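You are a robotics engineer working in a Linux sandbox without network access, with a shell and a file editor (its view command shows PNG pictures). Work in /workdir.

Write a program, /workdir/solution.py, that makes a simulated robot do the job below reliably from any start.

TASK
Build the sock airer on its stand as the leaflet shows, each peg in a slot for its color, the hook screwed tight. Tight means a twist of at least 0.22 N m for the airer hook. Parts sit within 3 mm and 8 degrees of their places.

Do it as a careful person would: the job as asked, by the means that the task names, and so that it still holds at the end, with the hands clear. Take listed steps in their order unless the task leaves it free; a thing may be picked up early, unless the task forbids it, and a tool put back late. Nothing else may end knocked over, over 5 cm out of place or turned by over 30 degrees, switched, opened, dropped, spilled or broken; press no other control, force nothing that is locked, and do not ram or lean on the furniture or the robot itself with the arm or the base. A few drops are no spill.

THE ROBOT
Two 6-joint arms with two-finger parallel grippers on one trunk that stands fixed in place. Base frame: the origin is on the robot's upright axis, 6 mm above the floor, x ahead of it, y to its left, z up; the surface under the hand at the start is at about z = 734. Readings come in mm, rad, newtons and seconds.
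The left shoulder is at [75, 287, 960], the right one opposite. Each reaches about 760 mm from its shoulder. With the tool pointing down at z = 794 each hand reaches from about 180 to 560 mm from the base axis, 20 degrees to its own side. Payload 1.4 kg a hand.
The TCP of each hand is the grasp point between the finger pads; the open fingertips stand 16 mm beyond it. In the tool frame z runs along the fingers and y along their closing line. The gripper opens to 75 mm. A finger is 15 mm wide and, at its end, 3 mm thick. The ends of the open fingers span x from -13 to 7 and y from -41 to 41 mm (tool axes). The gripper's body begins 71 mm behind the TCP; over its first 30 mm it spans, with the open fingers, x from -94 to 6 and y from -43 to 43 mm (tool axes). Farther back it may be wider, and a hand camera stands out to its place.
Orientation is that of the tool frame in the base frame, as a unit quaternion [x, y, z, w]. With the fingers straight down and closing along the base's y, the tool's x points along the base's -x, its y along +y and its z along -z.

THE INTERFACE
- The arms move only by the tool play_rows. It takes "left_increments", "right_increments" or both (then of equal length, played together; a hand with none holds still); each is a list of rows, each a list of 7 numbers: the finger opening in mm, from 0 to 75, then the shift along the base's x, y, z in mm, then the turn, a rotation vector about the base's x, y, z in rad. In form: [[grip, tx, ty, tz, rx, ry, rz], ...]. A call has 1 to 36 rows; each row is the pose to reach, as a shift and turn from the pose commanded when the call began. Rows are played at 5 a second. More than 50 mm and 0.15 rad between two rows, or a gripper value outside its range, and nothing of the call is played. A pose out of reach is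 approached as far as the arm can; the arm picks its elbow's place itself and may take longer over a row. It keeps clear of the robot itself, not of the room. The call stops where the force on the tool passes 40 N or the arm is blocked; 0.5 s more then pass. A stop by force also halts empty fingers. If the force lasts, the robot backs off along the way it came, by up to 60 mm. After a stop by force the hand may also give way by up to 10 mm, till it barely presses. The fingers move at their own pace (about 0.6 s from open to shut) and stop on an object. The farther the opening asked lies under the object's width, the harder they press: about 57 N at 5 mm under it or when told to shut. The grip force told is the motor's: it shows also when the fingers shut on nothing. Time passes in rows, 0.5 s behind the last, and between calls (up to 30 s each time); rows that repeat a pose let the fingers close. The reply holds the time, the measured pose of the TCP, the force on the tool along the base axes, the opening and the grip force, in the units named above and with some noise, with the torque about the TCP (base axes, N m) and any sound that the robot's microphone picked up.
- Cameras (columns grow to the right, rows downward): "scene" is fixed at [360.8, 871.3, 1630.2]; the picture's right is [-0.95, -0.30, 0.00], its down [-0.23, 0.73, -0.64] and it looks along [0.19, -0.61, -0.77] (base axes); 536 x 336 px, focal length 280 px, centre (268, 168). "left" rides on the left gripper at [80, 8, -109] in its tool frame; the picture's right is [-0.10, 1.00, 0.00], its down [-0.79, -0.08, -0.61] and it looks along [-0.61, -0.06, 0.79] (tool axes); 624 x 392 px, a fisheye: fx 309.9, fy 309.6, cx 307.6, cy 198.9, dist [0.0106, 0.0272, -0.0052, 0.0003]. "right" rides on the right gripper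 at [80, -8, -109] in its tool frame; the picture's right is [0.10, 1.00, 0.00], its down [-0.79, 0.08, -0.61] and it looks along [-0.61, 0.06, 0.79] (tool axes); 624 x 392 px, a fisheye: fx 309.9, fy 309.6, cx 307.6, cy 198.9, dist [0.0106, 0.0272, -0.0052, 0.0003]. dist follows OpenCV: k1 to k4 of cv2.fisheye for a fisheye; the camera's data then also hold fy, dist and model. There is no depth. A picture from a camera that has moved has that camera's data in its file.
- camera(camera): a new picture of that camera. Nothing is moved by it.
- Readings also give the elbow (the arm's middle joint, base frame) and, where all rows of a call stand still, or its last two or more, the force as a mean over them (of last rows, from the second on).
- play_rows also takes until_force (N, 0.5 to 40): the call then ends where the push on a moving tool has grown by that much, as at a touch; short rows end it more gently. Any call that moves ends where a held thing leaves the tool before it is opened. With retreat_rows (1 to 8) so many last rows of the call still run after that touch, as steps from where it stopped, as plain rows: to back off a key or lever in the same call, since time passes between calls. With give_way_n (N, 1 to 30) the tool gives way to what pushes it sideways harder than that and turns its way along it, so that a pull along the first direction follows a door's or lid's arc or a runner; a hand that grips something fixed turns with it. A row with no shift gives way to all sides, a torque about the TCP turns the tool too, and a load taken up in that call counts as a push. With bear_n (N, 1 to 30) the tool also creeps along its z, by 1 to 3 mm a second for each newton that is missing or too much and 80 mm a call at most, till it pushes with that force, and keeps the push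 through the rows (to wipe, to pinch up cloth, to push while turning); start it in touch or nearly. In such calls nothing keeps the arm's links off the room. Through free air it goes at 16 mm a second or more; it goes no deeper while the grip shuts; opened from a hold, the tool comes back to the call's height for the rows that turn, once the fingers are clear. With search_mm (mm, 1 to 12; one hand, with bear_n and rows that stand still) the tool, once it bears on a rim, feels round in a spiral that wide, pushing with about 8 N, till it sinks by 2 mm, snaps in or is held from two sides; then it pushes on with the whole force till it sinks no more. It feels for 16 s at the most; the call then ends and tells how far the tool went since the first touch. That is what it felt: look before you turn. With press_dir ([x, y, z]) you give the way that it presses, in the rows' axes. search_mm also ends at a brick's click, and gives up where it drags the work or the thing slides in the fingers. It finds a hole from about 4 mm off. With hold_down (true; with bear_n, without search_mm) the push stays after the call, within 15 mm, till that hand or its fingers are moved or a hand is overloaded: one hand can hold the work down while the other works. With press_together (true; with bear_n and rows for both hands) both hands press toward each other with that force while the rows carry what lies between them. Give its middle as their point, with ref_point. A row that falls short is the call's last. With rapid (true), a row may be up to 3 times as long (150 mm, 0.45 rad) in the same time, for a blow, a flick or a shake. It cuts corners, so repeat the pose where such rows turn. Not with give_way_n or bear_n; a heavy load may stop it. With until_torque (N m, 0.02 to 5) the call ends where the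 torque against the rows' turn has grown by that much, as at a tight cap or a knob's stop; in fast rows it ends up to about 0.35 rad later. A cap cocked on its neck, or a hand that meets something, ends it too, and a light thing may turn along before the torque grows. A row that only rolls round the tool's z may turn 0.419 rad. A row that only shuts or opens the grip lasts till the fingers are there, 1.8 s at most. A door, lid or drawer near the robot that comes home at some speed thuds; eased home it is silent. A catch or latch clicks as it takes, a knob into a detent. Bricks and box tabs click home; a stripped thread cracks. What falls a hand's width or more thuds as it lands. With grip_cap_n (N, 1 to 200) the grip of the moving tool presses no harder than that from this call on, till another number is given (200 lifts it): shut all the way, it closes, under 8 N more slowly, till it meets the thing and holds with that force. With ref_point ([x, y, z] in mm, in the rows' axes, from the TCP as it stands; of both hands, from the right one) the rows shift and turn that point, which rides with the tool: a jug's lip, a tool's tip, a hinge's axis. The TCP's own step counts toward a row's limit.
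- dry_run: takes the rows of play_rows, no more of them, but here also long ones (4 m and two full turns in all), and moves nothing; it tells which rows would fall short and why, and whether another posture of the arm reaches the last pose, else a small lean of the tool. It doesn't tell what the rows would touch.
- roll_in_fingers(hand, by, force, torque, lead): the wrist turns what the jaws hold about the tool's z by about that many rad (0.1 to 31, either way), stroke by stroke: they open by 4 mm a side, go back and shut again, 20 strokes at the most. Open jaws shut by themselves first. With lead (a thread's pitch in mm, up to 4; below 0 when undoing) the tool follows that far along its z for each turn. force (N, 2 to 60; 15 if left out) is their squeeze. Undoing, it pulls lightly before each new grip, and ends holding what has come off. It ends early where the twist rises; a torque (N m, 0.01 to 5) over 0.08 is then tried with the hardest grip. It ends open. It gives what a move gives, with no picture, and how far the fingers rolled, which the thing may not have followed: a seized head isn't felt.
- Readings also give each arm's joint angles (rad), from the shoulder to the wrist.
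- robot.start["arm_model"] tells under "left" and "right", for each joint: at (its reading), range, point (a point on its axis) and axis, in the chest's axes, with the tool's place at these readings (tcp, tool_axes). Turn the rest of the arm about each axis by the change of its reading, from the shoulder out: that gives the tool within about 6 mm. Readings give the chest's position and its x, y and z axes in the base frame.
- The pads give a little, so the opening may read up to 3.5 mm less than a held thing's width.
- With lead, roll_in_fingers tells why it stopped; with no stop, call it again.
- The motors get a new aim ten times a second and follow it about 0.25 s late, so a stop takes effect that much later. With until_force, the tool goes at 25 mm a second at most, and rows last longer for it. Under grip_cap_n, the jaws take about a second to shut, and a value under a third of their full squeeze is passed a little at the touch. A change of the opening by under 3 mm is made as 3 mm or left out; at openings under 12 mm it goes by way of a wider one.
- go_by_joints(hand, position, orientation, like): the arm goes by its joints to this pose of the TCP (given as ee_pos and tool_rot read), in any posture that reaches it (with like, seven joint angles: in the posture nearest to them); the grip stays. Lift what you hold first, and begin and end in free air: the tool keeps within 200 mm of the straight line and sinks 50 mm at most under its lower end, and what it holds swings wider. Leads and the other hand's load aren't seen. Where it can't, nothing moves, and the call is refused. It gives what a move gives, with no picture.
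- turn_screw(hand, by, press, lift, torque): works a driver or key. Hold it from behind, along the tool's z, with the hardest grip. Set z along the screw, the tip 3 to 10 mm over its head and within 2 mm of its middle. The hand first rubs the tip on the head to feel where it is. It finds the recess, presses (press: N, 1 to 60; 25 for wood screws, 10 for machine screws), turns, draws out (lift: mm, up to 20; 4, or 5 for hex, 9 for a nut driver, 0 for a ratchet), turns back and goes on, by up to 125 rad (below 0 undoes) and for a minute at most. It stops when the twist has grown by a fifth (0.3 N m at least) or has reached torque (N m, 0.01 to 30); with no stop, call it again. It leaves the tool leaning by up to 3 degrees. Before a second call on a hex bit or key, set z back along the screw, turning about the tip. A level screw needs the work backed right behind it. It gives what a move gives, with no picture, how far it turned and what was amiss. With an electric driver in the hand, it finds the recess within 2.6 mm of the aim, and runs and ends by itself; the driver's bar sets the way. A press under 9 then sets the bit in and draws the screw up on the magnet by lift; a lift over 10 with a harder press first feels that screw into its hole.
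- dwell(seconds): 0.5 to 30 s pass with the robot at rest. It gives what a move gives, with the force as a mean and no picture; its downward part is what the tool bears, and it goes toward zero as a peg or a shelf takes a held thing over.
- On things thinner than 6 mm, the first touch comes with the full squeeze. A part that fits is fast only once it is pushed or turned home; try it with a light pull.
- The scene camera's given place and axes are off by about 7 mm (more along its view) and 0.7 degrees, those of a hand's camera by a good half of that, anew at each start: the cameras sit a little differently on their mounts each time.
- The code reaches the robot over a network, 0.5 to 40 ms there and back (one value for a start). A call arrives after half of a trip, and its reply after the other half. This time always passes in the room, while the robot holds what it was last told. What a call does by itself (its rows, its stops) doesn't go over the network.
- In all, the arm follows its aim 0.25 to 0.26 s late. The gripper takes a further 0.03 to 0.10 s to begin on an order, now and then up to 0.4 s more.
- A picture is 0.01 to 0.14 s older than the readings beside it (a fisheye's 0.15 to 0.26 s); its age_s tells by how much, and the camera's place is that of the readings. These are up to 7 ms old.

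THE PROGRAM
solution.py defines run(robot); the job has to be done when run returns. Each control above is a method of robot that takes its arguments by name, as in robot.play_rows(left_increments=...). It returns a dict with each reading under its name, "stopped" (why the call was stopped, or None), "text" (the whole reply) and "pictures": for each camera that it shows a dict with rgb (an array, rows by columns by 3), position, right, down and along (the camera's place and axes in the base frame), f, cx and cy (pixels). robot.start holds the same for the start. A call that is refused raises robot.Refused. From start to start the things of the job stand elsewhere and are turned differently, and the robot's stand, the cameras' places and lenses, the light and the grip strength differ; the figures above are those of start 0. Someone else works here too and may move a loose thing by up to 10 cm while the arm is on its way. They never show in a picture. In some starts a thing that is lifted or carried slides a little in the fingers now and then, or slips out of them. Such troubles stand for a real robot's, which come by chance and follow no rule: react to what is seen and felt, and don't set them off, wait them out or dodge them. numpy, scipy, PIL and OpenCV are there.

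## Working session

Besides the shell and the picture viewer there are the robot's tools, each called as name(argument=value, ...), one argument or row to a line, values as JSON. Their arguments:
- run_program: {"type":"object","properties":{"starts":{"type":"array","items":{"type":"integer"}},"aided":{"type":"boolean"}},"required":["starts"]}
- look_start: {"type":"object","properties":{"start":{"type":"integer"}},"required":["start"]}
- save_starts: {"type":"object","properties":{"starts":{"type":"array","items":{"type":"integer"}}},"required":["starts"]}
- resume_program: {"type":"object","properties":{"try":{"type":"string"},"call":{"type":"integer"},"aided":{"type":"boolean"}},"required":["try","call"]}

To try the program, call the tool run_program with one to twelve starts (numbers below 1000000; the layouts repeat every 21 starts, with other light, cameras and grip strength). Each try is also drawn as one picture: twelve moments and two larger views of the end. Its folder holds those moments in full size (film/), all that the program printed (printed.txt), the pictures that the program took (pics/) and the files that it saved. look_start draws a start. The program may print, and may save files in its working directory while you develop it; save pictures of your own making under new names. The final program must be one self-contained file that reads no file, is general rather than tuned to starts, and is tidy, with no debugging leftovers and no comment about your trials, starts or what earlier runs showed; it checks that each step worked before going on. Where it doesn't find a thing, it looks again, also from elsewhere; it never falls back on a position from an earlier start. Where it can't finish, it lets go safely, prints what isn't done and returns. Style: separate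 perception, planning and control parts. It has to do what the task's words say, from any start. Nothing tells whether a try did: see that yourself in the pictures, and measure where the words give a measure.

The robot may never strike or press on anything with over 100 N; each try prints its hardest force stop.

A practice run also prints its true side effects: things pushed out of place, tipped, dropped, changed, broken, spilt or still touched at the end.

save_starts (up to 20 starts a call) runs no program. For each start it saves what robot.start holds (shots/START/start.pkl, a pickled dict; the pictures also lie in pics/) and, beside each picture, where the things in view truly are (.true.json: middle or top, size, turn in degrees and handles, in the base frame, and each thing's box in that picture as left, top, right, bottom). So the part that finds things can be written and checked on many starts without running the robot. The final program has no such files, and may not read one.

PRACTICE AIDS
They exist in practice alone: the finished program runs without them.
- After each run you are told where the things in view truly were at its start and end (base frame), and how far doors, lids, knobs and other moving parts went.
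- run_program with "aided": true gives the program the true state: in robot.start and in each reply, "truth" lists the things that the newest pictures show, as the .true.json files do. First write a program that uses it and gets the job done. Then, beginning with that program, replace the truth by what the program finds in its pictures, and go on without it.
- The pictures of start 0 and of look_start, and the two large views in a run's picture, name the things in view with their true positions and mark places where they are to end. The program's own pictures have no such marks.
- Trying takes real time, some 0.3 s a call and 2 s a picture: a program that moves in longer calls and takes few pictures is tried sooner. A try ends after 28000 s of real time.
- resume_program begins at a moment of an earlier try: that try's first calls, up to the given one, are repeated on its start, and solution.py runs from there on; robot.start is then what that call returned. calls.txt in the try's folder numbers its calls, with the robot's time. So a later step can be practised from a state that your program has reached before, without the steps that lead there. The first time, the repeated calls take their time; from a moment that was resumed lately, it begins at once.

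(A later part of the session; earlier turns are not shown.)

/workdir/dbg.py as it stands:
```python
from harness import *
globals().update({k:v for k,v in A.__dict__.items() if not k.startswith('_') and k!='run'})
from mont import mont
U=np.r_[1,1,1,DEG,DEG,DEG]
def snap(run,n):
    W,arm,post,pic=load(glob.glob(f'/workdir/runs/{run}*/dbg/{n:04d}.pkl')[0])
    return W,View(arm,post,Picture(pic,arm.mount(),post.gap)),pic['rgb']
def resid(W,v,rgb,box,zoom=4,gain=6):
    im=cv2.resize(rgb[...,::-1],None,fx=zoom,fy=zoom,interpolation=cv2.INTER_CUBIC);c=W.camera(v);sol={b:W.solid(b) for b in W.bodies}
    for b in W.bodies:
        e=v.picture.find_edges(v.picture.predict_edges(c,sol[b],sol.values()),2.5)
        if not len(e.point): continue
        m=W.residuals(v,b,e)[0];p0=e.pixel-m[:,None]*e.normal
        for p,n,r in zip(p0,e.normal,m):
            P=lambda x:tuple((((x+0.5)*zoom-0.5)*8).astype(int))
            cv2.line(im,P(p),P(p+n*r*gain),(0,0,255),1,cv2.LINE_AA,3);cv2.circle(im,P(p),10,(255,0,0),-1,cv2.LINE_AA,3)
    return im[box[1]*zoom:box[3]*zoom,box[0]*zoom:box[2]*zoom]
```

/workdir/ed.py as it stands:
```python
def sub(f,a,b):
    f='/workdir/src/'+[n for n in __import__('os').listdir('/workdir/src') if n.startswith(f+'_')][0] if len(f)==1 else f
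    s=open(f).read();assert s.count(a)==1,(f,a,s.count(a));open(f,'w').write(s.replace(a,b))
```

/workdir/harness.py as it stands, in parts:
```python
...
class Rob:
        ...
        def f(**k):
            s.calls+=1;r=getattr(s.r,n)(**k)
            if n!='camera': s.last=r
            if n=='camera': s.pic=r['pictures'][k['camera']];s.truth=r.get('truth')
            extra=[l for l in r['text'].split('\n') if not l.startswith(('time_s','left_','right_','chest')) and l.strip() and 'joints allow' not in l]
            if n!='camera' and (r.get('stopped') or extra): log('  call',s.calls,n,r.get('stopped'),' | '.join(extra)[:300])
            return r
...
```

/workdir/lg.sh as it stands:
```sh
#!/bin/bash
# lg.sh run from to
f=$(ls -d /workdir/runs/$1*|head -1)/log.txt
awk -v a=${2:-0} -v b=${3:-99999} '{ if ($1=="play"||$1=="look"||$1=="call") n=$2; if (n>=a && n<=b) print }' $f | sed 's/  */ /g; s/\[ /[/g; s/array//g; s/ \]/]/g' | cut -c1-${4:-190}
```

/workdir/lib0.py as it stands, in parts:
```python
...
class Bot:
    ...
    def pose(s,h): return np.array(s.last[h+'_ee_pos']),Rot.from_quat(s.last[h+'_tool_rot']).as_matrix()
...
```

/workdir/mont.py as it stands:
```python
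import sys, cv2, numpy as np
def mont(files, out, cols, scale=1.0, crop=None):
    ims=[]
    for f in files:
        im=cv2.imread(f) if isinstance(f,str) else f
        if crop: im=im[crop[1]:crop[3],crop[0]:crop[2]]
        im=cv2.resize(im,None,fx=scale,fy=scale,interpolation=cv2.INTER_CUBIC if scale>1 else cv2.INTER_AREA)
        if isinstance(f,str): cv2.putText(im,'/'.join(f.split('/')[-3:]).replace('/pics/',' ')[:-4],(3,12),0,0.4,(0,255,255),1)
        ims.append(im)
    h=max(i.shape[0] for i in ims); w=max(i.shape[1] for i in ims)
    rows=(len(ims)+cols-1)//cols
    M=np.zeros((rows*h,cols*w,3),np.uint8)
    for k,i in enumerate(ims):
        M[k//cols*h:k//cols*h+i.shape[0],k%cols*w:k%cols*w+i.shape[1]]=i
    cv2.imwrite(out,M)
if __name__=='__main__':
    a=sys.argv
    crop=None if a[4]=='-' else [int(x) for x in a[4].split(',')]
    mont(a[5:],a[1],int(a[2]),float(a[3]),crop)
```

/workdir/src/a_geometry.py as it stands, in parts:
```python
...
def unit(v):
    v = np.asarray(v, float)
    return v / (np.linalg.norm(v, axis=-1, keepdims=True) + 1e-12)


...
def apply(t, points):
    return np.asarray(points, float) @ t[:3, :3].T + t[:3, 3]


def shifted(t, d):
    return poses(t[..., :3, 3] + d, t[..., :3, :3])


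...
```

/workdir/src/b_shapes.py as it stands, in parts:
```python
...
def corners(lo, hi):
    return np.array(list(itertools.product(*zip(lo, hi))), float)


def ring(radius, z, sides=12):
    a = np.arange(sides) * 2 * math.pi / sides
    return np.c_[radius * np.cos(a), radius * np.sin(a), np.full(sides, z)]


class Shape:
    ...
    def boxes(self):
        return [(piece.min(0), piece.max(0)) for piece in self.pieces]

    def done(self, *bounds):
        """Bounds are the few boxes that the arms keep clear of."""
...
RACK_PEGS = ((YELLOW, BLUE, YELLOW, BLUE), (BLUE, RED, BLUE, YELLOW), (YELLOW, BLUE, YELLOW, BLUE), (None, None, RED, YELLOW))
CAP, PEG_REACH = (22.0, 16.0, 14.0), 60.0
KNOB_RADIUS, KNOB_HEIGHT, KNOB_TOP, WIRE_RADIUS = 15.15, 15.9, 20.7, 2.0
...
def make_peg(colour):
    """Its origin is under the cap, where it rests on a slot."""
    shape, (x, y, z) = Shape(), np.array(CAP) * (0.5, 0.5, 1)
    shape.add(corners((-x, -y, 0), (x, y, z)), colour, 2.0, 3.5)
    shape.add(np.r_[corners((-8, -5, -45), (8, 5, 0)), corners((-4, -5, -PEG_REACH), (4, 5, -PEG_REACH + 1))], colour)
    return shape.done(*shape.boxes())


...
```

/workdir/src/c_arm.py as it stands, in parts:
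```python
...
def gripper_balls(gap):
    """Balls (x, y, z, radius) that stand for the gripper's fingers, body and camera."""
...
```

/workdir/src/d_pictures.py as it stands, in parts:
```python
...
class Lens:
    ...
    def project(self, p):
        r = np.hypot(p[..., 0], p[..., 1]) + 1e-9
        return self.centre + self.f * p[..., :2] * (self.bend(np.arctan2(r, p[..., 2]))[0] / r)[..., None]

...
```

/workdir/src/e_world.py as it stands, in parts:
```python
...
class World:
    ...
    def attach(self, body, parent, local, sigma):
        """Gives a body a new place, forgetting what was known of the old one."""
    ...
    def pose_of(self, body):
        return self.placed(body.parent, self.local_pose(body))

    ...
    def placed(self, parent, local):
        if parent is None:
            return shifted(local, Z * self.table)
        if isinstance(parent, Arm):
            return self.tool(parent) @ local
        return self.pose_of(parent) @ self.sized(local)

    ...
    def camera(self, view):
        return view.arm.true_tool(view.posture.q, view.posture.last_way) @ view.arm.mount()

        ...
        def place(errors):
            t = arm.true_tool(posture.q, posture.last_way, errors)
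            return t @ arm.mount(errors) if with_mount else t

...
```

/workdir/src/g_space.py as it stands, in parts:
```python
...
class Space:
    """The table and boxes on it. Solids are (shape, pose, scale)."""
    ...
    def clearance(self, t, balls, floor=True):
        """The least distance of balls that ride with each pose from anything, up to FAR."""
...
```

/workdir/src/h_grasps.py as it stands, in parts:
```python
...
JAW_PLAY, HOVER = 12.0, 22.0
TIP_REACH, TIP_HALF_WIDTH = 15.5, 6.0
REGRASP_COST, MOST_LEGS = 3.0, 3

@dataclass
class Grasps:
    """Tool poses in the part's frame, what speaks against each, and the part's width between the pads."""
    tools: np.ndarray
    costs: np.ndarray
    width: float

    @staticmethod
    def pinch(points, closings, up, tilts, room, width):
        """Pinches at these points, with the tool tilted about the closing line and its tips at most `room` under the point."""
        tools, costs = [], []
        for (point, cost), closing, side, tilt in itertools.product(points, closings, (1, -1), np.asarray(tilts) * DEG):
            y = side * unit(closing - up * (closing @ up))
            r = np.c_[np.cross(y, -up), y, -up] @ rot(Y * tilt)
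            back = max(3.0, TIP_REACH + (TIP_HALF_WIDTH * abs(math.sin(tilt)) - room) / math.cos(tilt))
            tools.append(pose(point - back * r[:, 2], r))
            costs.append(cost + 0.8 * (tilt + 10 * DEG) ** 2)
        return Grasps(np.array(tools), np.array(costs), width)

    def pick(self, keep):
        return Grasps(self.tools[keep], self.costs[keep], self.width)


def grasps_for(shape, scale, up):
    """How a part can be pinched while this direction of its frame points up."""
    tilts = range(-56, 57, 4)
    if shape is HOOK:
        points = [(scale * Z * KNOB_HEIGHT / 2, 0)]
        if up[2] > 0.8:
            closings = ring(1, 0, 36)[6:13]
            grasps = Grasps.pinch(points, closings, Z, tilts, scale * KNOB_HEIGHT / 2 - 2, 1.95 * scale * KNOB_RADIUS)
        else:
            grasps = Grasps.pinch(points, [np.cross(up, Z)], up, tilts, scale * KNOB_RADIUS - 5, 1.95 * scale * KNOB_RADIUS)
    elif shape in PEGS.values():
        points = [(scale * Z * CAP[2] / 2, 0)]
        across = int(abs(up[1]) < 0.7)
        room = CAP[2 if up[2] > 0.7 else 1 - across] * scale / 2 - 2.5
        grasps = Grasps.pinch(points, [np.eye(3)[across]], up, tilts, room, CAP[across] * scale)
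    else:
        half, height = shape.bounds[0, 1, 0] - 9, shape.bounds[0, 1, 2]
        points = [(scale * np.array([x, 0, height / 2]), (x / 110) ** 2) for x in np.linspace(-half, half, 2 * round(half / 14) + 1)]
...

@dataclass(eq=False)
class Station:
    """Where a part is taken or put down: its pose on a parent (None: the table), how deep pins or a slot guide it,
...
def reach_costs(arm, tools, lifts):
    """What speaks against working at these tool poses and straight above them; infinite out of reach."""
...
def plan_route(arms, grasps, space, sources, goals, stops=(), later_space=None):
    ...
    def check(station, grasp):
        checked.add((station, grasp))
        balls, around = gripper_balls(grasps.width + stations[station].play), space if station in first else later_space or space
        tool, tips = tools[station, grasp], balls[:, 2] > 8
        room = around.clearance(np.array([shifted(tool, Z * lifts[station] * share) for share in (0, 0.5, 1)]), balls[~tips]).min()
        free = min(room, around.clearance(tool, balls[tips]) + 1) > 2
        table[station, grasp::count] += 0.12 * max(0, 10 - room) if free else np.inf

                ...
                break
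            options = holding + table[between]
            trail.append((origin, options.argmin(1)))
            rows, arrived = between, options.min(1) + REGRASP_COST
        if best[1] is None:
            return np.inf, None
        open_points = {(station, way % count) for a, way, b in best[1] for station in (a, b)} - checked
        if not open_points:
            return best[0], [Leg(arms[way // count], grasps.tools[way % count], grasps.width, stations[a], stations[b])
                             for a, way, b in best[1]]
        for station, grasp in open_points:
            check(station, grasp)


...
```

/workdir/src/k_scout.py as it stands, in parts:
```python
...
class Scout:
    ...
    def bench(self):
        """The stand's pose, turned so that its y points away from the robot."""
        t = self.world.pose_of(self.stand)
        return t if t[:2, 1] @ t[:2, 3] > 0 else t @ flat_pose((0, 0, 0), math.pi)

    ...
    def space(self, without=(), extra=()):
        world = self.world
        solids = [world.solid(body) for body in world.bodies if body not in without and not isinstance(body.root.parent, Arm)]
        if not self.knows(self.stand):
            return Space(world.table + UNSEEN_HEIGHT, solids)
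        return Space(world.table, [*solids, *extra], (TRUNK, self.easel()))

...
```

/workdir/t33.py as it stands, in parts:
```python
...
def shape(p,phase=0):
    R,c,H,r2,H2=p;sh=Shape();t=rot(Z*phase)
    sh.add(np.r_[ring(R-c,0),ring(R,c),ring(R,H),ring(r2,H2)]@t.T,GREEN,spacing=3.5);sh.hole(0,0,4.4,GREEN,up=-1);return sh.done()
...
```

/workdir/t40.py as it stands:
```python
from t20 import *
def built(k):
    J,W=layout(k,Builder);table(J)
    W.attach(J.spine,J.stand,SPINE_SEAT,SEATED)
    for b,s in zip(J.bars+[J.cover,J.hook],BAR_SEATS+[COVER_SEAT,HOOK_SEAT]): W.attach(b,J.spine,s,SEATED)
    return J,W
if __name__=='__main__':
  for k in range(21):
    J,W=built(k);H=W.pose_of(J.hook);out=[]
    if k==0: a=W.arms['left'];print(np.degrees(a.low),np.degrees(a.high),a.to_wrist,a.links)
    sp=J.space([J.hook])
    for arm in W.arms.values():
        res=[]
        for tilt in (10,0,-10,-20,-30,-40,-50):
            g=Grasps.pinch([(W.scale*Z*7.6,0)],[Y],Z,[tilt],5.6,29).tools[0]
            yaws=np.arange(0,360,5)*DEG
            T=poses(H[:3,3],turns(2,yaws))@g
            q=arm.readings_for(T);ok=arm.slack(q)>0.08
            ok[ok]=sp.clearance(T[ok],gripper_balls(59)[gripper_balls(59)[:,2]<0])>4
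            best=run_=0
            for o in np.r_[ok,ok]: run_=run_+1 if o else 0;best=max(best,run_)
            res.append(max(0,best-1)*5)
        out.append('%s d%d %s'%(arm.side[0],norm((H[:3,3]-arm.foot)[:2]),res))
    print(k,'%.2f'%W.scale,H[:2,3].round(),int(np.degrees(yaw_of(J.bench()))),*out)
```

resume_program(
  try="025_start1",
  call=164,
  aided=true,
)

```text
start 1: the program crashed; ended at 539 s after 205 calls; force stops 0; side effects: none; picture: runs/033_start1/film.png
truly, at the start (base frame, mm): airer spine middle [566.0, 324.0, 755.0], turned -1.0 degrees; cross bar middle [481.0, 219.0, 737.0], turned 11.0 degrees; cross bar middle [559.0, 590.0, 737.0], turned -30.0 degrees; cross bar middle [596.0, 436.0, 737.0], turned 168.0 degrees; cover strip middle [585.0, -79.0, 736.0], turned 89.0 degrees; red hanging peg middle [451.0, -277.0, 774.0], turned -96.0 degrees; red hanging peg middle [359.0, -213.0, 774.0], turned -96.0 degrees; yellow hanging peg middle [316.0, -155.0, 774.0], turned -96.0 degrees; yellow hanging peg middle [304.0, -260.0, 774.0], turned -96.0 degrees; yellow hanging peg middle [347.0, -319.0, 774.0], turned -96.0 degrees; yellow hanging peg middle [414.0, -166.0, 774.0], turned -96.0 degrees; yellow hanging peg middle [402.0, -271.0, 774.0], turned -96.0 degrees; yellow hanging peg middle [445.0, -330.0, 774.0], turned -96.0 degrees; blue hanging peg middle [310.0, -207.0, 774.0], turned -96.0 degrees; blue hanging peg middle [298.0, -313.0, 774.0], turned -96.0 degrees; blue hanging peg middle [365.0, -160.0, 774.0], turned -96.0 degrees
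truly, at the end (base frame, mm): airer spine middle [496.0, 72.0, 829.0], turned -97.0 degrees; cross bar middle [496.0, 72.0, 825.0], turned -7.0 degrees; cross bar middle [562.0, 616.0, 737.0], turned -26.0 degrees; cross bar middle [509.0, 169.0, 825.0], turned 174.0 degrees; cover strip middle [457.0, -458.0, 736.0], turned -21.0 degrees; red hanging peg middle [451.0, -277.0, 774.0], turned -96.0 degrees; yellow hanging peg middle [317.0, -155.0, 774.0], turned -96.0 degrees; yellow hanging peg middle [304.0, -260.0, 774.0], turned -96.0 degrees; yellow hanging peg middle [347.0, -319.0, 774.0], turned -96.0 degrees; yellow hanging peg middle [414.0, -166.0, 774.0], turned -96.0 degrees; yellow hanging peg middle [402.0, -271.0, 774.0], turned -96.0 degrees; yellow hanging peg middle [445.0, -330.0, 774.0], turned -96.0 degrees; blue hanging peg middle [298.0, -313.0, 774.0], turned -96.0 degrees; blue hanging peg middle [365.0, -160.0, 774.0], turned -96.0 degrees; blue hanging peg middle [353.0, -266.0, 774.0], turned -96.0 degrees; blue hanging peg middle [396.0, -324.0, 774.0], turned -96.0 degrees
Traceback (most recent call last):
  File "solution.py", line 19, in run
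    for seat,d in zip(BAR_SEATS,(33,22,22)): bars.remove(J.deliver(bars,lambda:J.seats(J.spine,seat,d)))
                                                         ~~~~~~~~~^^^^^^^^^^^^^^^^^^^^^^^^^^^^^^^^^^^^^
  File "/workdir/src/m_builder.py", line 74, in deliver
    self.carry_out(legs[0])
    ~~~~~~~~~~~~~~^^^^^^^^^
  File "/workdir/src/l_worker.py", line 125, in carry_out
    self.put(hand, leg.goal)
    ~~~~~~~~^^^^^^^^^^^^^^^^
  File "/workdir/src/l_worker.py", line 88, in put
    self.go(hand, hand.arm.readings_for(target(goal.lift)))
    ~~~~~~~^^^^^^^^^^^^^^^^^^^^^^^^^^^^^^^^^^^^^^^^^^^^^^^^
  File "/workdir/src/k_scout.py", line 59, in go
    self.travel(hand, q)
    ~~~~~~~~~~~^^^^^^^^^
  File "/workdir/src/k_scout.py", line 65, in travel
    raise Trouble(trouble)
airer.Trouble: stopped in row 5 (left hand): the held thing left the tool; the commanded pose is now the measured one
```

```bash
cd /workdir; ./lg.sh 033 0 9999 200 | grep "^left\|^blocked\|^check\|^route\|call";  ./lg.sh 033 0 9999 110 | grep -v "^ truth"| tail -52; cat runs/033*/printed.txt | tail -5
```

```text
route peg 0.0 [('right', ([1.7, 0.3, 18.7]), ([315.9, -152.3, 797.4]))]
blocked 2.6
left 1.8 off [1.3 1.3 3.3 0.4 2. -0.6]
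blocked 5.1
left 1.7 off [1.2 -0.7 2.2 -0.3 1.8 -0.1]
route spine 0.0 [('left', ([-2.9, 0. , 18.5]), ([494.9, 75.1, 806.1]))]
left -0.1 off [0.2 0.2 1. 0.1 -0. 0.3]
route cross bar 0.6 [('left', ([-42.7, 0. , 18.1]), ([495.1, 75.2, 820.7]))]
blocked 4.8
left 0.4 off [-0.4 -0.2 -0.3 0.3 -0.5 -0.1]
route cross bar 0.6 [('left', ([44.4, 0. , 18.5]), ([504.4, 172.5, 820.6]))]
left -0.9 off [2.2 -0.7 -0.3 0.2 -0.2 -0.2]
route cross bar 0.8 [('left', ([38. , 0. , 17.5]), ([484.4, -22.8, 820.7]))]
 call 369 play_rows stopped in row 5 (left hand): the held thing left the tool; the commanded pose is now the measured one stopped in row 5 (left hand): the held thing left the tool; the commanded pos
 grip True 3.3 px [-0.4 -0. -0.8 -0.1 -1.5 0.]
left 0.4 off [-0.4 -0.2 -0.3 0.3 -0.5 -0.1]
 play 331 3 1.9s tool [452. 79.1 838.7] f [0.1 -0. -1.6] tw -0.00/-0.00 F [0.5 -0.3 0.4] gap 38.6 
 play 332 5 1.6s tool [453. 79.3 872.8] f [0. -0.1 1.1] tw 0.01/-0.03 F [-3.8 2.4 0.] gap 38.6 
 look 333 l 0.86 cross:140/0.91/42/0.83 d0.8
seat [0.2 -0.3 -0.4 0.7 0.1 -0.1]
route cross bar 0.6 [('left', ([44.4, 0. , 18.5]), ([504.4, 172.5, 820.6]))]
 play 334 19 4.7s tool [549.8 448. 789.6] f [-0. -0.1 -0.6] tw -0.02/-0.00 F [5.3 1.6 0.3] gap 38.6 
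 look 335 l 0.95 cross:158/0.94/48/0.90 d1.9
 play 336 3 1.3s tool [545.4 447. 762.1] f [0.1 -0.2 -0.4] tw 0.00/-0.02 F [-4.4 -1.4 1.5] gap 38.6 
 play 337 1 0.7s tool [547.7 447.5 762.4] f [0.1 -0.1 -0.3] tw 0.01/0.01 F [-1.8 0.2 0.2] gap 38.6 
 play 338 2 0.9s tool [550.6 448.6 753.6] f [0.6 -0.1 -1.6] tw 0.03/-0.02 F [0.7 -0.1 0.1] gap 38.6 
 look 339 l 0.97 cross:135/0.93/31/0.84 d1.1
 play 340 3 2.0s tool [550.1 447.8 750.6] f [0.1 -0.1 -0.6] tw 0.04/-0.00 F [-1.1 -0.4 -0.6] gap 26.6 
 play 341 4 1.4s tool [550.8 448.4 774.8] f [-0.2 -0.1 2.] tw -0.00/0.02 F [0.1 0.5 -1.5] gap 26.6 
 look 342 l 1.00 
 grip True 5.2 px [-1. 0.2 -2.3 -0.2 0.1 -0.4]
 play 343 16 3.9s tool [460.9 175.2 882.5] f [0.1 0.5 0.2] tw -0.01/0.03 F [-0.6 0. 0.3] gap 26.6 
 look 344 l 0.90 
 grip True 0.3 px [0.2 0. -0.2 -0. 0.1 0.]
 play 345 2 1.2s tool [458. 178.7 864.7] f [0.4 0.1 -0.5] tw -0.04/-0.00 F [-0.3 -0.4 -0.6] gap 26.6 
 look 346 l 0.90 
 grip True 0.4 px [0.3 0.1 -0.3 -0.1 0.2 0.]
 play 347 1 0.9s tool [458.7 177.4 861.7] f [0.1 0.1 0.6] tw -0.02/0.01 F [0.7 0.8 -0.2] gap 26.6 
 play 348 1 0.8s tool [459.4 176.6 859.3] f [-0.2 0.2 1.6] tw -0.02/-0.02 F [1.2 -0.2 -1.3] gap 26.6 
 play 349 1 0.7s tool [460.4 176.6 859.] f [0. 0. 0.7] tw -0.01/-0.02 F [0.2 -0.3 0.] gap 26.6 
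 play 350 1 0.8s tool [461.6 176.2 858.3] f [0.1 -0. 0.] tw -0.00/-0.02 F [0.3 0.3 -0.1] gap 26.6 
 play 351 1 0.7s tool [461.5 176.5 856.1] f [0. -0. 0.1] tw 0.00/0.03 F [-0.3 0. -0.5] gap 26.6 
 play 352 3 1.1s tool [461.7 177.2 842.8] f [0.1 -0.2 -0.4] tw 0.03/-0.02 F [0.7 -0.4 0.3] gap 26.6 
 play 353 2 0.9s tool [463.1 176.8 837.4] f [0.5 -0.4 -2.] tw 0.03/-0.03 F [-0.8 0.5 2.7] gap 26.6 
 play 354 1 0.8s tool [463.1 177.1 837.4] f [-0. -0.1 -1.5] tw -0.00/0.03 F [-1.3 -0.2 2.3] gap 26.6 
 look 355 l 0.74 stand:54/0.69/29/0.41 d0.7
 grip True 0.5 px [0.3 0. -0.4 -0.2 0.1 0.1]
left -0.9 off [2.2 -0.7 -0.3 0.2 -0.2 -0.2]
 play 356 3 1.5s tool [460.4 177.3 833.2] f [-0.1 0. 0.2] tw -0.00/0.03 F [0.6 0.3 0.8] gap 38.6 
 play 357 5 1.5s tool [460.7 176.5 867.7] f [-0.4 0.2 1.9] tw 0.00/0.03 F [2.2 -0.2 -1.4] gap 38.6 
 look 358 l 0.81 stand:52/0.69/28/0.43 d1.2 cross:144/0.92/42/0.81 d1.2
seat [0.4 1.2 0.6 -0.2 0.6 -0.3]
route cross bar 0.8 [('left', ([38. , 0. , 17.5]), ([484.4, -22.8, 820.7]))]
 play 359 22 5.3s tool [522.3 615. 789.] f [0.4 -0.2 -0.4] tw 0.02/0.04 F [2.8 3.6 -0.4] gap 38.6 
 look 360 l 0.87 cross:148/0.87/43/0.86 d1.0
 play 361 3 1.3s tool [521.7 611.9 761.4] f [0.6 -0.1 -0.6] tw 0.05/-0.01 F [-0.9 -1. 1.] gap 38.6 
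 play 362 2 0.9s tool [521.8 611.4 749.6] f [1.1 0.1 -1.] tw 0.07/-0.01 F [-1.2 -1.2 2.3] gap 38.6 
 look 363 l 0.76 cross:108/0.80/56/0.82 d1.4 cross:43/0.84/6/0.17 d1.0
 play 364 1 1.1s tool [522.3 611.8 748.1] f [1.5 -0. -1.6] tw 0.03/-0.02 F [-4. -5.7 1.6] gap 38.6 
 play 365 1 0.8s tool [523.3 612.8 748.] f [1. -0.1 -1.3] tw 0.08/-0.04 F [-3.2 -4.3 1.8] gap 38.6 
 play 366 3 1.8s tool [523.5 613.2 747.7] f [0.6 -0.1 -1.] tw -0.01/0.01 F [0.3 -0.3 0.8] gap 26.4 
 play 367 4 1.4s tool [525.9 614.3 772.4] f [-0.6 -0. 1.7] tw -0.06/-0.00 F [4.2 4.6 -2.1] gap 26.4 
 look 368 l 0.75 
 grip True 7.3 px [1.3 -0.2 0.2 -0.3 0.2 0.4]
 call 369 play_rows stopped in row 5 (left hand): the held thing left the tool; the commanded pose is now the 
 play 369 31 2.1s tool [514.7 607.8 882.8] f [0. 0. 0.] tw 0.00/0.02 F [-0.8 -0.4 0.2] gap 19.7 stopped in row
    self.travel(hand, q)
    ~~~~~~~~~~~^^^^^^^^^
  File "/workdir/src/k_scout.py", line 65, in travel
    raise Trouble(trouble)
airer.Trouble: stopped in row 5 (left hand): the held thing left the tool; the commanded pose is now the measured one
```

```bash
cd /workdir && ./lg.sh 033 165 245 130 | grep -v "^ play" | sed 's/truth.*hook.[^]]*./truth/' | head -44; cat > t42.py <<'EOF'
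from dbg import *
ims=[]
for n in sorted(int(f[-8:-4]) for f in glob.glob('runs/033_start1/dbg/*.pkl'))[:14]:
    W,v,rgb=snap('033',n)
    if v.arm.side=='right': continue
    W.fit(v,[b for b in W.bodies if not isinstance(b.parent,Arm)]);H=[b for b in W.bodies if isinstance(b.parent,Arm)][0];c=W.camera(v);T=W.pose_of(H)
    e=apply(inv(T),c[:3,3]);print(n,e)
    a,z=np.meshgrid(np.arange(-22,22,.125),np.arange(18,-70,-.125));P=np.dstack([a,0*a+5*np.sign(e[1]),z]) if abs(e[1])>abs(e[0]) else np.dstack([0*a+6*np.sign(e[0]),a,z])
    im=cv2.remap(rgb[...,::-1].copy(),v.picture.lens.project(apply(inv(c)@T,P*W.scale)).astype(np.float32),None,cv2.INTER_CUBIC)
    for x in range(-20,21,5):
        for zz in range(-65,16,5): cv2.circle(im,(int((x+22)*8),int((18-zz)*8)),1+(x==0 and zz%20==0),(255,0,0),-1)
    ims.append(im)
mont(ims,'v/a.png',5 if len(ims)>4 else len(ims))
EOF
python t42.py
```

```text
 look 166 r 0.92 peg:14/1.00/9/1.00 d3.8
 truth cover[1.4 4. 1.6] spine[-3.4 3. 0.8] cross[-3.4 2.9 1.6] cross[-3.6 2.5 1.5] cross[-3.6 3.3 1.6] rackpegs[1.5 2.7 1.]
 look 172 r 0.88 peg:19/0.74/12/0.58 d1.2
 truth cover[1.4 4. 1.6] spine[-3.4 3. 0.8] cross[-3.4 2.9 1.6] cross[-3.6 2.5 1.5] cross[-3.6 3.2 1.6] rackpegs[1.5 2.7 0.9]
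 look 180 r 0.91 
 truth peg*[0.5 2.7 -0.4] cover[1.4 4. 1.6] spine[-3.4 3. 0.8] cross[-3.5 2.9 1.6] cross[-3.6 2.5 1.5] cross[-3.6 3.3 1.6] rackpeg
 grip True 1.6 px [0.8 -0.1 -0.8 -1.1 -1.4 -0.1]
 look 182 r 0.90 hook:67/0.39/42/0.48 d2.2
 truth peg*[-0.2 2.1 1.8] cover[1.3 4. 1.6] spine[-3.4 3. 0.8] cross[-3.4 2.9 1.6] cross[-3.6 2.5 1.5] cross[-3.5 3.3 1.6] rackpeg
 grip True 0.7 px [1.2 -0.1 -1.4 -0.5 -0.8 -0.1]
 look 184 l 0.82 peg*:48/0.69/41/0.76 d1.2
 truth peg*[0.3 2.1 0.9] cover[1.3 4.1 1.6] spine[-3.4 3. 0.8] cross[-3.4 2.8 1.6] cross[-3.6 2.4 1.5] cross[-3.6 3.2 1.6] rackpeg
 look 186 r 0.91 
 truth peg*[-1.1 1.4 1.5] cover[1.4 4. 1.6] spine[-3.4 3. 0.8] cross[-3.4 2.8 1.6] cross[-3.7 2.5 1.5] cross[-3.6 3.3 1.6] rackpeg
 grip True 0.7 px [1.6 -0.1 -2. -0.6 -1.1 -0.1]
 look 187 l 0.82 peg*:47/0.70/45/0.69 d0.8
 truth peg*[-0.5 1.5 1.4] cover[1.4 4.1 1.6] spine[-3.4 3. 0.8] cross[-3.5 2.8 1.6] cross[-3.7 2.5 1.5] cross[-3.6 3.2 1.6] rackpe
 look 189 r 0.88 hook:67/0.37/42/0.43 d3.5
 truth peg*[0.7 2.7 1.] cover[1.3 4.1 1.6] spine[-3.4 3. 0.8] cross[-3.4 2.8 1.6] cross[-3.7 2.4 1.5] cross[-3.6 3.2 1.6] rackpegs
 grip True 0.8 px [1.5 0. -1.6 -0.5 -1.1 -0.1]
 look 190 l 0.80 peg*:49/0.59/41/0.61 d9.1
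 truth peg*[0.6 2.7 0.9] cover[1.3 4.1 1.6] spine[-3.4 3. 0.8] cross[-3.5 2.8 1.6] cross[-3.7 2.4 1.5] cross[-3.7 3.2 1.6] rackpeg
 look 194 r 0.92 
 truth peg*[0.6 3. 0.2] cover[1.4 4. 1.6] spine[-3.4 3. 0.8] cross[-3.5 2.8 1.6] cross[-3.7 2.5 1.5] cross[-3.7 3.3 1.6] rackpegs[
 grip True 1.0 px [1.6 0. -1.8 -0.6 -1.1 -0.1]
 look 196 r 0.93 
 truth peg*[-0.2 1.1 2.9] cover[1.4 4. 1.6] spine[-3.4 3. 0.8] cross[-3.5 2.8 1.6] cross[-3.7 2.4 1.5] cross[-3.7 3.2 1.6] rackpeg
 grip True 0.2 px [0.5 0. -0.6 -0.1 -0.4 -0.1]
blocked 2.6
 look 210 r 0.90 
 truth peg*[0.4 1. 2.6] cover[1.4 4.1 1.6] spine[-3.5 3. 0.8] cross[-3.5 2.8 1.6] cross[-3.7 2.4 1.5] cross[-3.7 3.2 1.6] rackpegs
 grip True 35.7 px [-4.3 0.2 1.4 0.1 -21.1 0.2]
 look 225 r 0.99 
 truth peg*[0.6 6.8 1.5] cover[1.4 4.1 1.6] spine[-3.5 3. 0.8] cross[-3.5 2.7 1.6] cross[-3.8 2.4 1.5] cross[-3.7 3.2 1.6] rackpeg
 grip True 1.2 px [0.7 -0. -0.4 0. 0.4 -0.1]
left 1.8 off [1.3 1.3 3.3 0.4 2. -0.6]
 look 228 r 0.91 
 truth peg*[1.2 5.2 1.4] cover[1.4 4. 1.6] spine[-3.5 3. 0.8] cross[-3.5 2.8 1.6] cross[-3.8 2.5 1.5] cross[-3.7 3.2 1.6] rackpegs
 grip True 7.9 px [2.1 -0.3 -1.5 -0.2 5.2 -0.4]
 look 230 r 0.86 
 truth peg*[-1. 3.2 4.] cover[1.4 4. 1.6] spine[-3.5 3. 0.8] cross[-3.5 2.8 1.6] cross[-3.8 2.5 1.5] cross[-3.7 3.3 1.6] rackpegs[
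 grip True 2.5 px [0.7 -0. -0.5 0.1 1.6 -0.1]
 look 232 r 0.92 
 truth peg*[-0.4 1.1 4.9] cover[1.4 4. 1.6] spine[-3.5 3. 0.8] cross[-3.5 2.8 1.6] cross[-3.8 2.5 1.5] cross[-3.7 3.3 1.6] rackpeg
184 [ 141.6 -169.9   -7.6]
187 [ -71.1 -215.    21.8]
190 [203.8 -94.4  -7.4]
```

View /workdir/v/a.png

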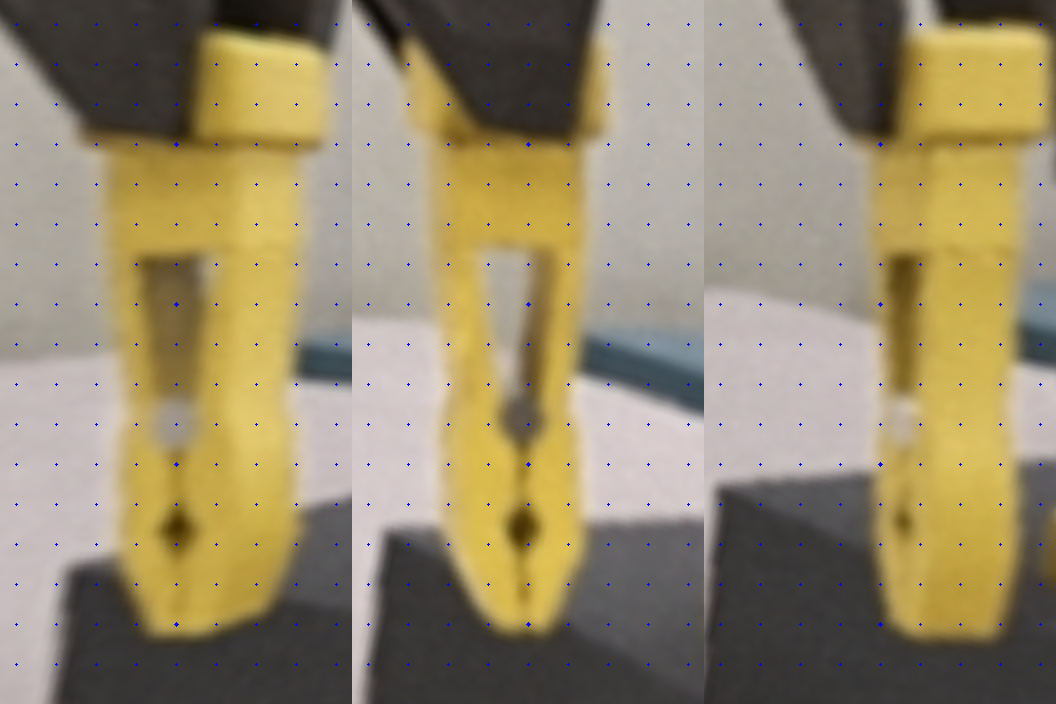

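```bash
cd /workdir && python - <<'EOF'
from ed import sub
sub('b',"CAP, PEG_REACH = (22.0, 16.0, 14.0), 60.0","CAP, PEG_NECK, PEG_REACH = (22.0, 16.0, 14.0), 13.7, 61.0")
sub('b',"""    shape.add(np.r_[corners((-8, -5, -45), (8, 5, 0)), corners((-4, -5, -PEG_REACH), (4, 5, -PEG_REACH + 1))], colour)
    return shape.done(*shape.boxes())""","""    shape.add(corners((-8.4, -5.6, -PEG_NECK), (8.4, 5.6, 0)), colour)
    for profile in (((8, PEG_NECK), (6.2, 32)), ((6.2, 32), (7.3, 38), (7.3, 51), (3.4, PEG_REACH))):
        shape.add([(a * half, b * 5, -depth) for half, depth in profile for a in (-1, 1) for b in (-1, 1)], colour)
    return shape.done(shape.boxes()[0], ((-8, -5, -PEG_REACH), (8, 5, 0)))""")
s=open('src/h_grasps.py').read()
i=s.index('@dataclass\nclass Grasps');j=s.index('@dataclass(eq=False)\nclass Station')
s=s[:i]+'''@dataclass
class Grasps:
    """Tool poses in the part's frame, what speaks against each, and the part's width between the pads."""
    tools: np.ndarray
    costs: np.ndarray
    widths: np.ndarray


def pinches(point, closing, width, rooms, cost=0.0, step=4):
    """Pinches about a point, tilted about the closing line. For each (up, room), the tips stay within that room under the point."""
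    up = unit(rooms[0][0] - closing * (closing @ rooms[0][0]))
    for y, tilt in itertools.product((closing, -closing), np.arange(-MOST_TILT, MOST_TILT + 1, step) * DEG):
        r = np.c_[np.cross(y, -up), y, -up] @ rot(Y * tilt)
        backs = [TIP_REACH + (TIP_HALF_WIDTH * abs(way @ r[:, 0]) - room) / -(way @ r[:, 2]) for way, room in rooms if way @ r[:, 2] < -0.4]
        yield pose(point - max(3.0, *backs, 0) * r[:, 2], r), cost + 0.8 * (tilt + 10 * DEG) ** 2, width


def grasps_for(shape, scale, up):
    """How a part can be pinched while this direction of its frame points up."""
    found = []
    if shape is HOOK:
        point, width, on_face = scale * Z * KNOB_HEIGHT / 2, 1.93 * scale * KNOB_RADIUS, (Z, scale * KNOB_HEIGHT / 2 - 3)
        if up[2] > 0.8:
            for closing in ring(1, 0)[2:5]:
                found += pinches(point, closing, width, [on_face])
        else:
            found += pinches(point, unit(np.cross(up, Z)), width, [(up, scale * KNOB_RADIUS - 5), on_face])
    elif shape in PEGS.values():
        size = scale * np.array(CAP)
        for k, closing in enumerate((X, Y)):
            if abs(up[k]) < 0.71:
                rooms = [(up, size[1 - k] / 2 - 2)] * int(up[2] < 0.8) + [(Z, size[2] / 2 - 3.5)]
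                found += pinches(Z * size[2] / 2, closing, size[k], rooms, cost=1 - k)
    else:
        size = scale * (shape.bounds[0, 1] - shape.bounds[0, 0])
        for x in np.linspace(9 - size[0] / 2, size[0] / 2 - 9, 2 * round(size[0] / 30) + 1):
            cost = (x / 110) ** 2
            if abs(up[1]) < abs(up[2]):
                found += pinches(np.array([x, 0, size[2] / 2]), Y, size[1], [(up, size[2] / 2 - 2)], cost, 8)
            else:
                height = scale * max(hi[2] for lo, hi in shape.bounds if lo[0] - 12 < x / scale < hi[0] + 12)
                found += pinches(np.array([x, 0, height / 2]), Z, height, [(up, size[1] / 2 - 7)], cost + 9 * (height > 30), 8)
    alone = Space(-np.inf, [(shape, np.eye(4), scale)], fixtures=())
    return Grasps(*map(np.array, zip(*(one for one in found if alone.clearance(one[0], gripper_balls(one[2] + JAW_PLAY)) > 1.5))))


'''+s[j:]
s=s.replace("TIP_REACH, TIP_HALF_WIDTH = 15.5, 6.0","TIP_REACH, TIP_HALF_WIDTH, MOST_TILT = 15.5, 6.0, 64")
s=s.replace("gripper_balls(grasps.width + stations","gripper_balls(grasps.widths[grasp] + stations").replace("grasps.tools[way % count], grasps.width,","grasps.tools[way % count], grasps.widths[way % count],")
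open('src/h_grasps.py','w').write(s)
EOF
cat > t44.py <<'EOF'
from t40 import *
A.note=lambda *a:None
for k in range(21):
    J,W=built(k);out=[];G=grasps_for(PEGS[YELLOW],W.scale,Z);pegs={c:[p for p in J.pegs if p.shape is PEGS[c]] for c in PEGS}
    for col,seats in ((YELLOW,[(b,pose((x,0,12))) for b in J.bars for x in(-60,60)]),(BLUE,[(b,pose((x,0,12))) for b in J.bars for x in(-115,115)]),(RED,[(J.spine,pose((x,0,14))) for x in(-148,148)])):
        seats.sort(key=lambda s:-(inv(J.bench())@W.placed(*s))[1,3])
        for par,loc in seats:
            best={};sp=J.space()
            for drop in (0,30):
              for st in J.seats(par,loc,61):
                T=shifted(st.place@G.tools,Z*drop)
                for arm in W.arms.values():
                    c=reach_costs(arm,T,np.array(st.lift-drop-12))+G.costs
                    for i in np.argsort(c):
                        if not np.isfinite(c[i]): break
                        B=gripper_balls(G.widths[i]+12);B=B[B[:,2]<8]
                        if sp.clearance(T[i],B)>3:
                            if c[i]<best.get(drop,(99,))[0]: best[drop]=(c[i],'%s%s%d'%(arm.side[0],'x' if G.widths[i]>19*W.scale else '',np.degrees(np.arccos(-T[i,2,2]))))
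                            break
              if best: break
            out.append(best[0][1] if 0 in best else '('+best[30][1]+')' if best else 'NONE')
            W.attach(pegs[col].pop(),par,loc,IN_SLOT)
        out.append('|')
    print(k,*out)
EOF
python t44.py; python lay.py
```

```text
0 l35 (l39) l47 l23 l11 l19 | (l51) NONE l43 l7 l15 l7 | r48 lx23 |
1 r35 l27 l23 l15 r11 l7 | (l39) l35 r43 l7 l7 l7 | r15 l0 |
2 l20 l12 l8 l16 l8 l8 | l16 l32 l16 l8 l8 l8 | r20 l7 |
3 l7 l7 l7 l7 l7 lx7 | l7 l7 l7 l7 l7 l7 | l8 l7 |
4 l24 l12 l8 l8 l16 l8 | l32 l16 lx44 l8 l8 l8 | r23 l8 |
5 l32 l24 l20 l16 l8 l8 | NONE l44 l32 l8 l8 l8 | r39 l3 |
6 l23 l27 l19 l15 l7 l7 | l31 l39 l31 l7 l7 l7 | r32 l4 |
7 l23 l35 l15 l15 l11 l7 | l27 lx63 l39 l7 l7 l7 | r48 l7 |
8 l27 l31 l27 l15 l11 l7 | l43 l35 l39 l7 l7 l7 | l7 r39 |
9 r35 l27 l19 l15 r11 l7 | r43 NONE l31 l7 r7 l7 | r16 l0 |
10 l19 l27 l15 l15 l7 l11 | l27 (l31) l35 l7 l7 l11 | r31 l7 |
11 l24 l28 r28 l16 r8 l8 | r36 rx63 l32 l8 r8 l8 | r7 l12 |
12 l27 l27 l39 l15 l15 l7 | (l39) l35 (l51) l7 l7 l7 | l0 r52 |
13 NONE l39 r43 l27 r23 l15 | l43 (l51) (r51) l15 l7 r11 | r36 lx23 |
14 (l39) r47 l39 r31 l23 l15 | NONE (l51) l43 l11 r19 l7 | rx35 lx23 |
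15 l27 r23 l19 l15 r7 l7 | r35 l27 l31 r7 l7 l7 | r7 l8 |
16 l43 r47 NONE l19 l27 r31 | (l51) NONE NONE r19 l11 l15 | r52 lx31 |
17 l7 l11 l7 l19 l7 l7 | l11 l23 l19 l7 l7 l7 | l8 l7 |
18 l23 l35 l19 l11 l7 l15 | (l35) l43 l31 l7 l7 l7 | r19 l0 |
19 rx64 r31 l31 r11 l15 l7 | (l51) r43 l43 l7 r7 l7 | r20 l15 |
20 l20 r28 l16 l16 l8 r8 | rx64 r40 l24 l8 l8 l8 | r12 l7 |
```

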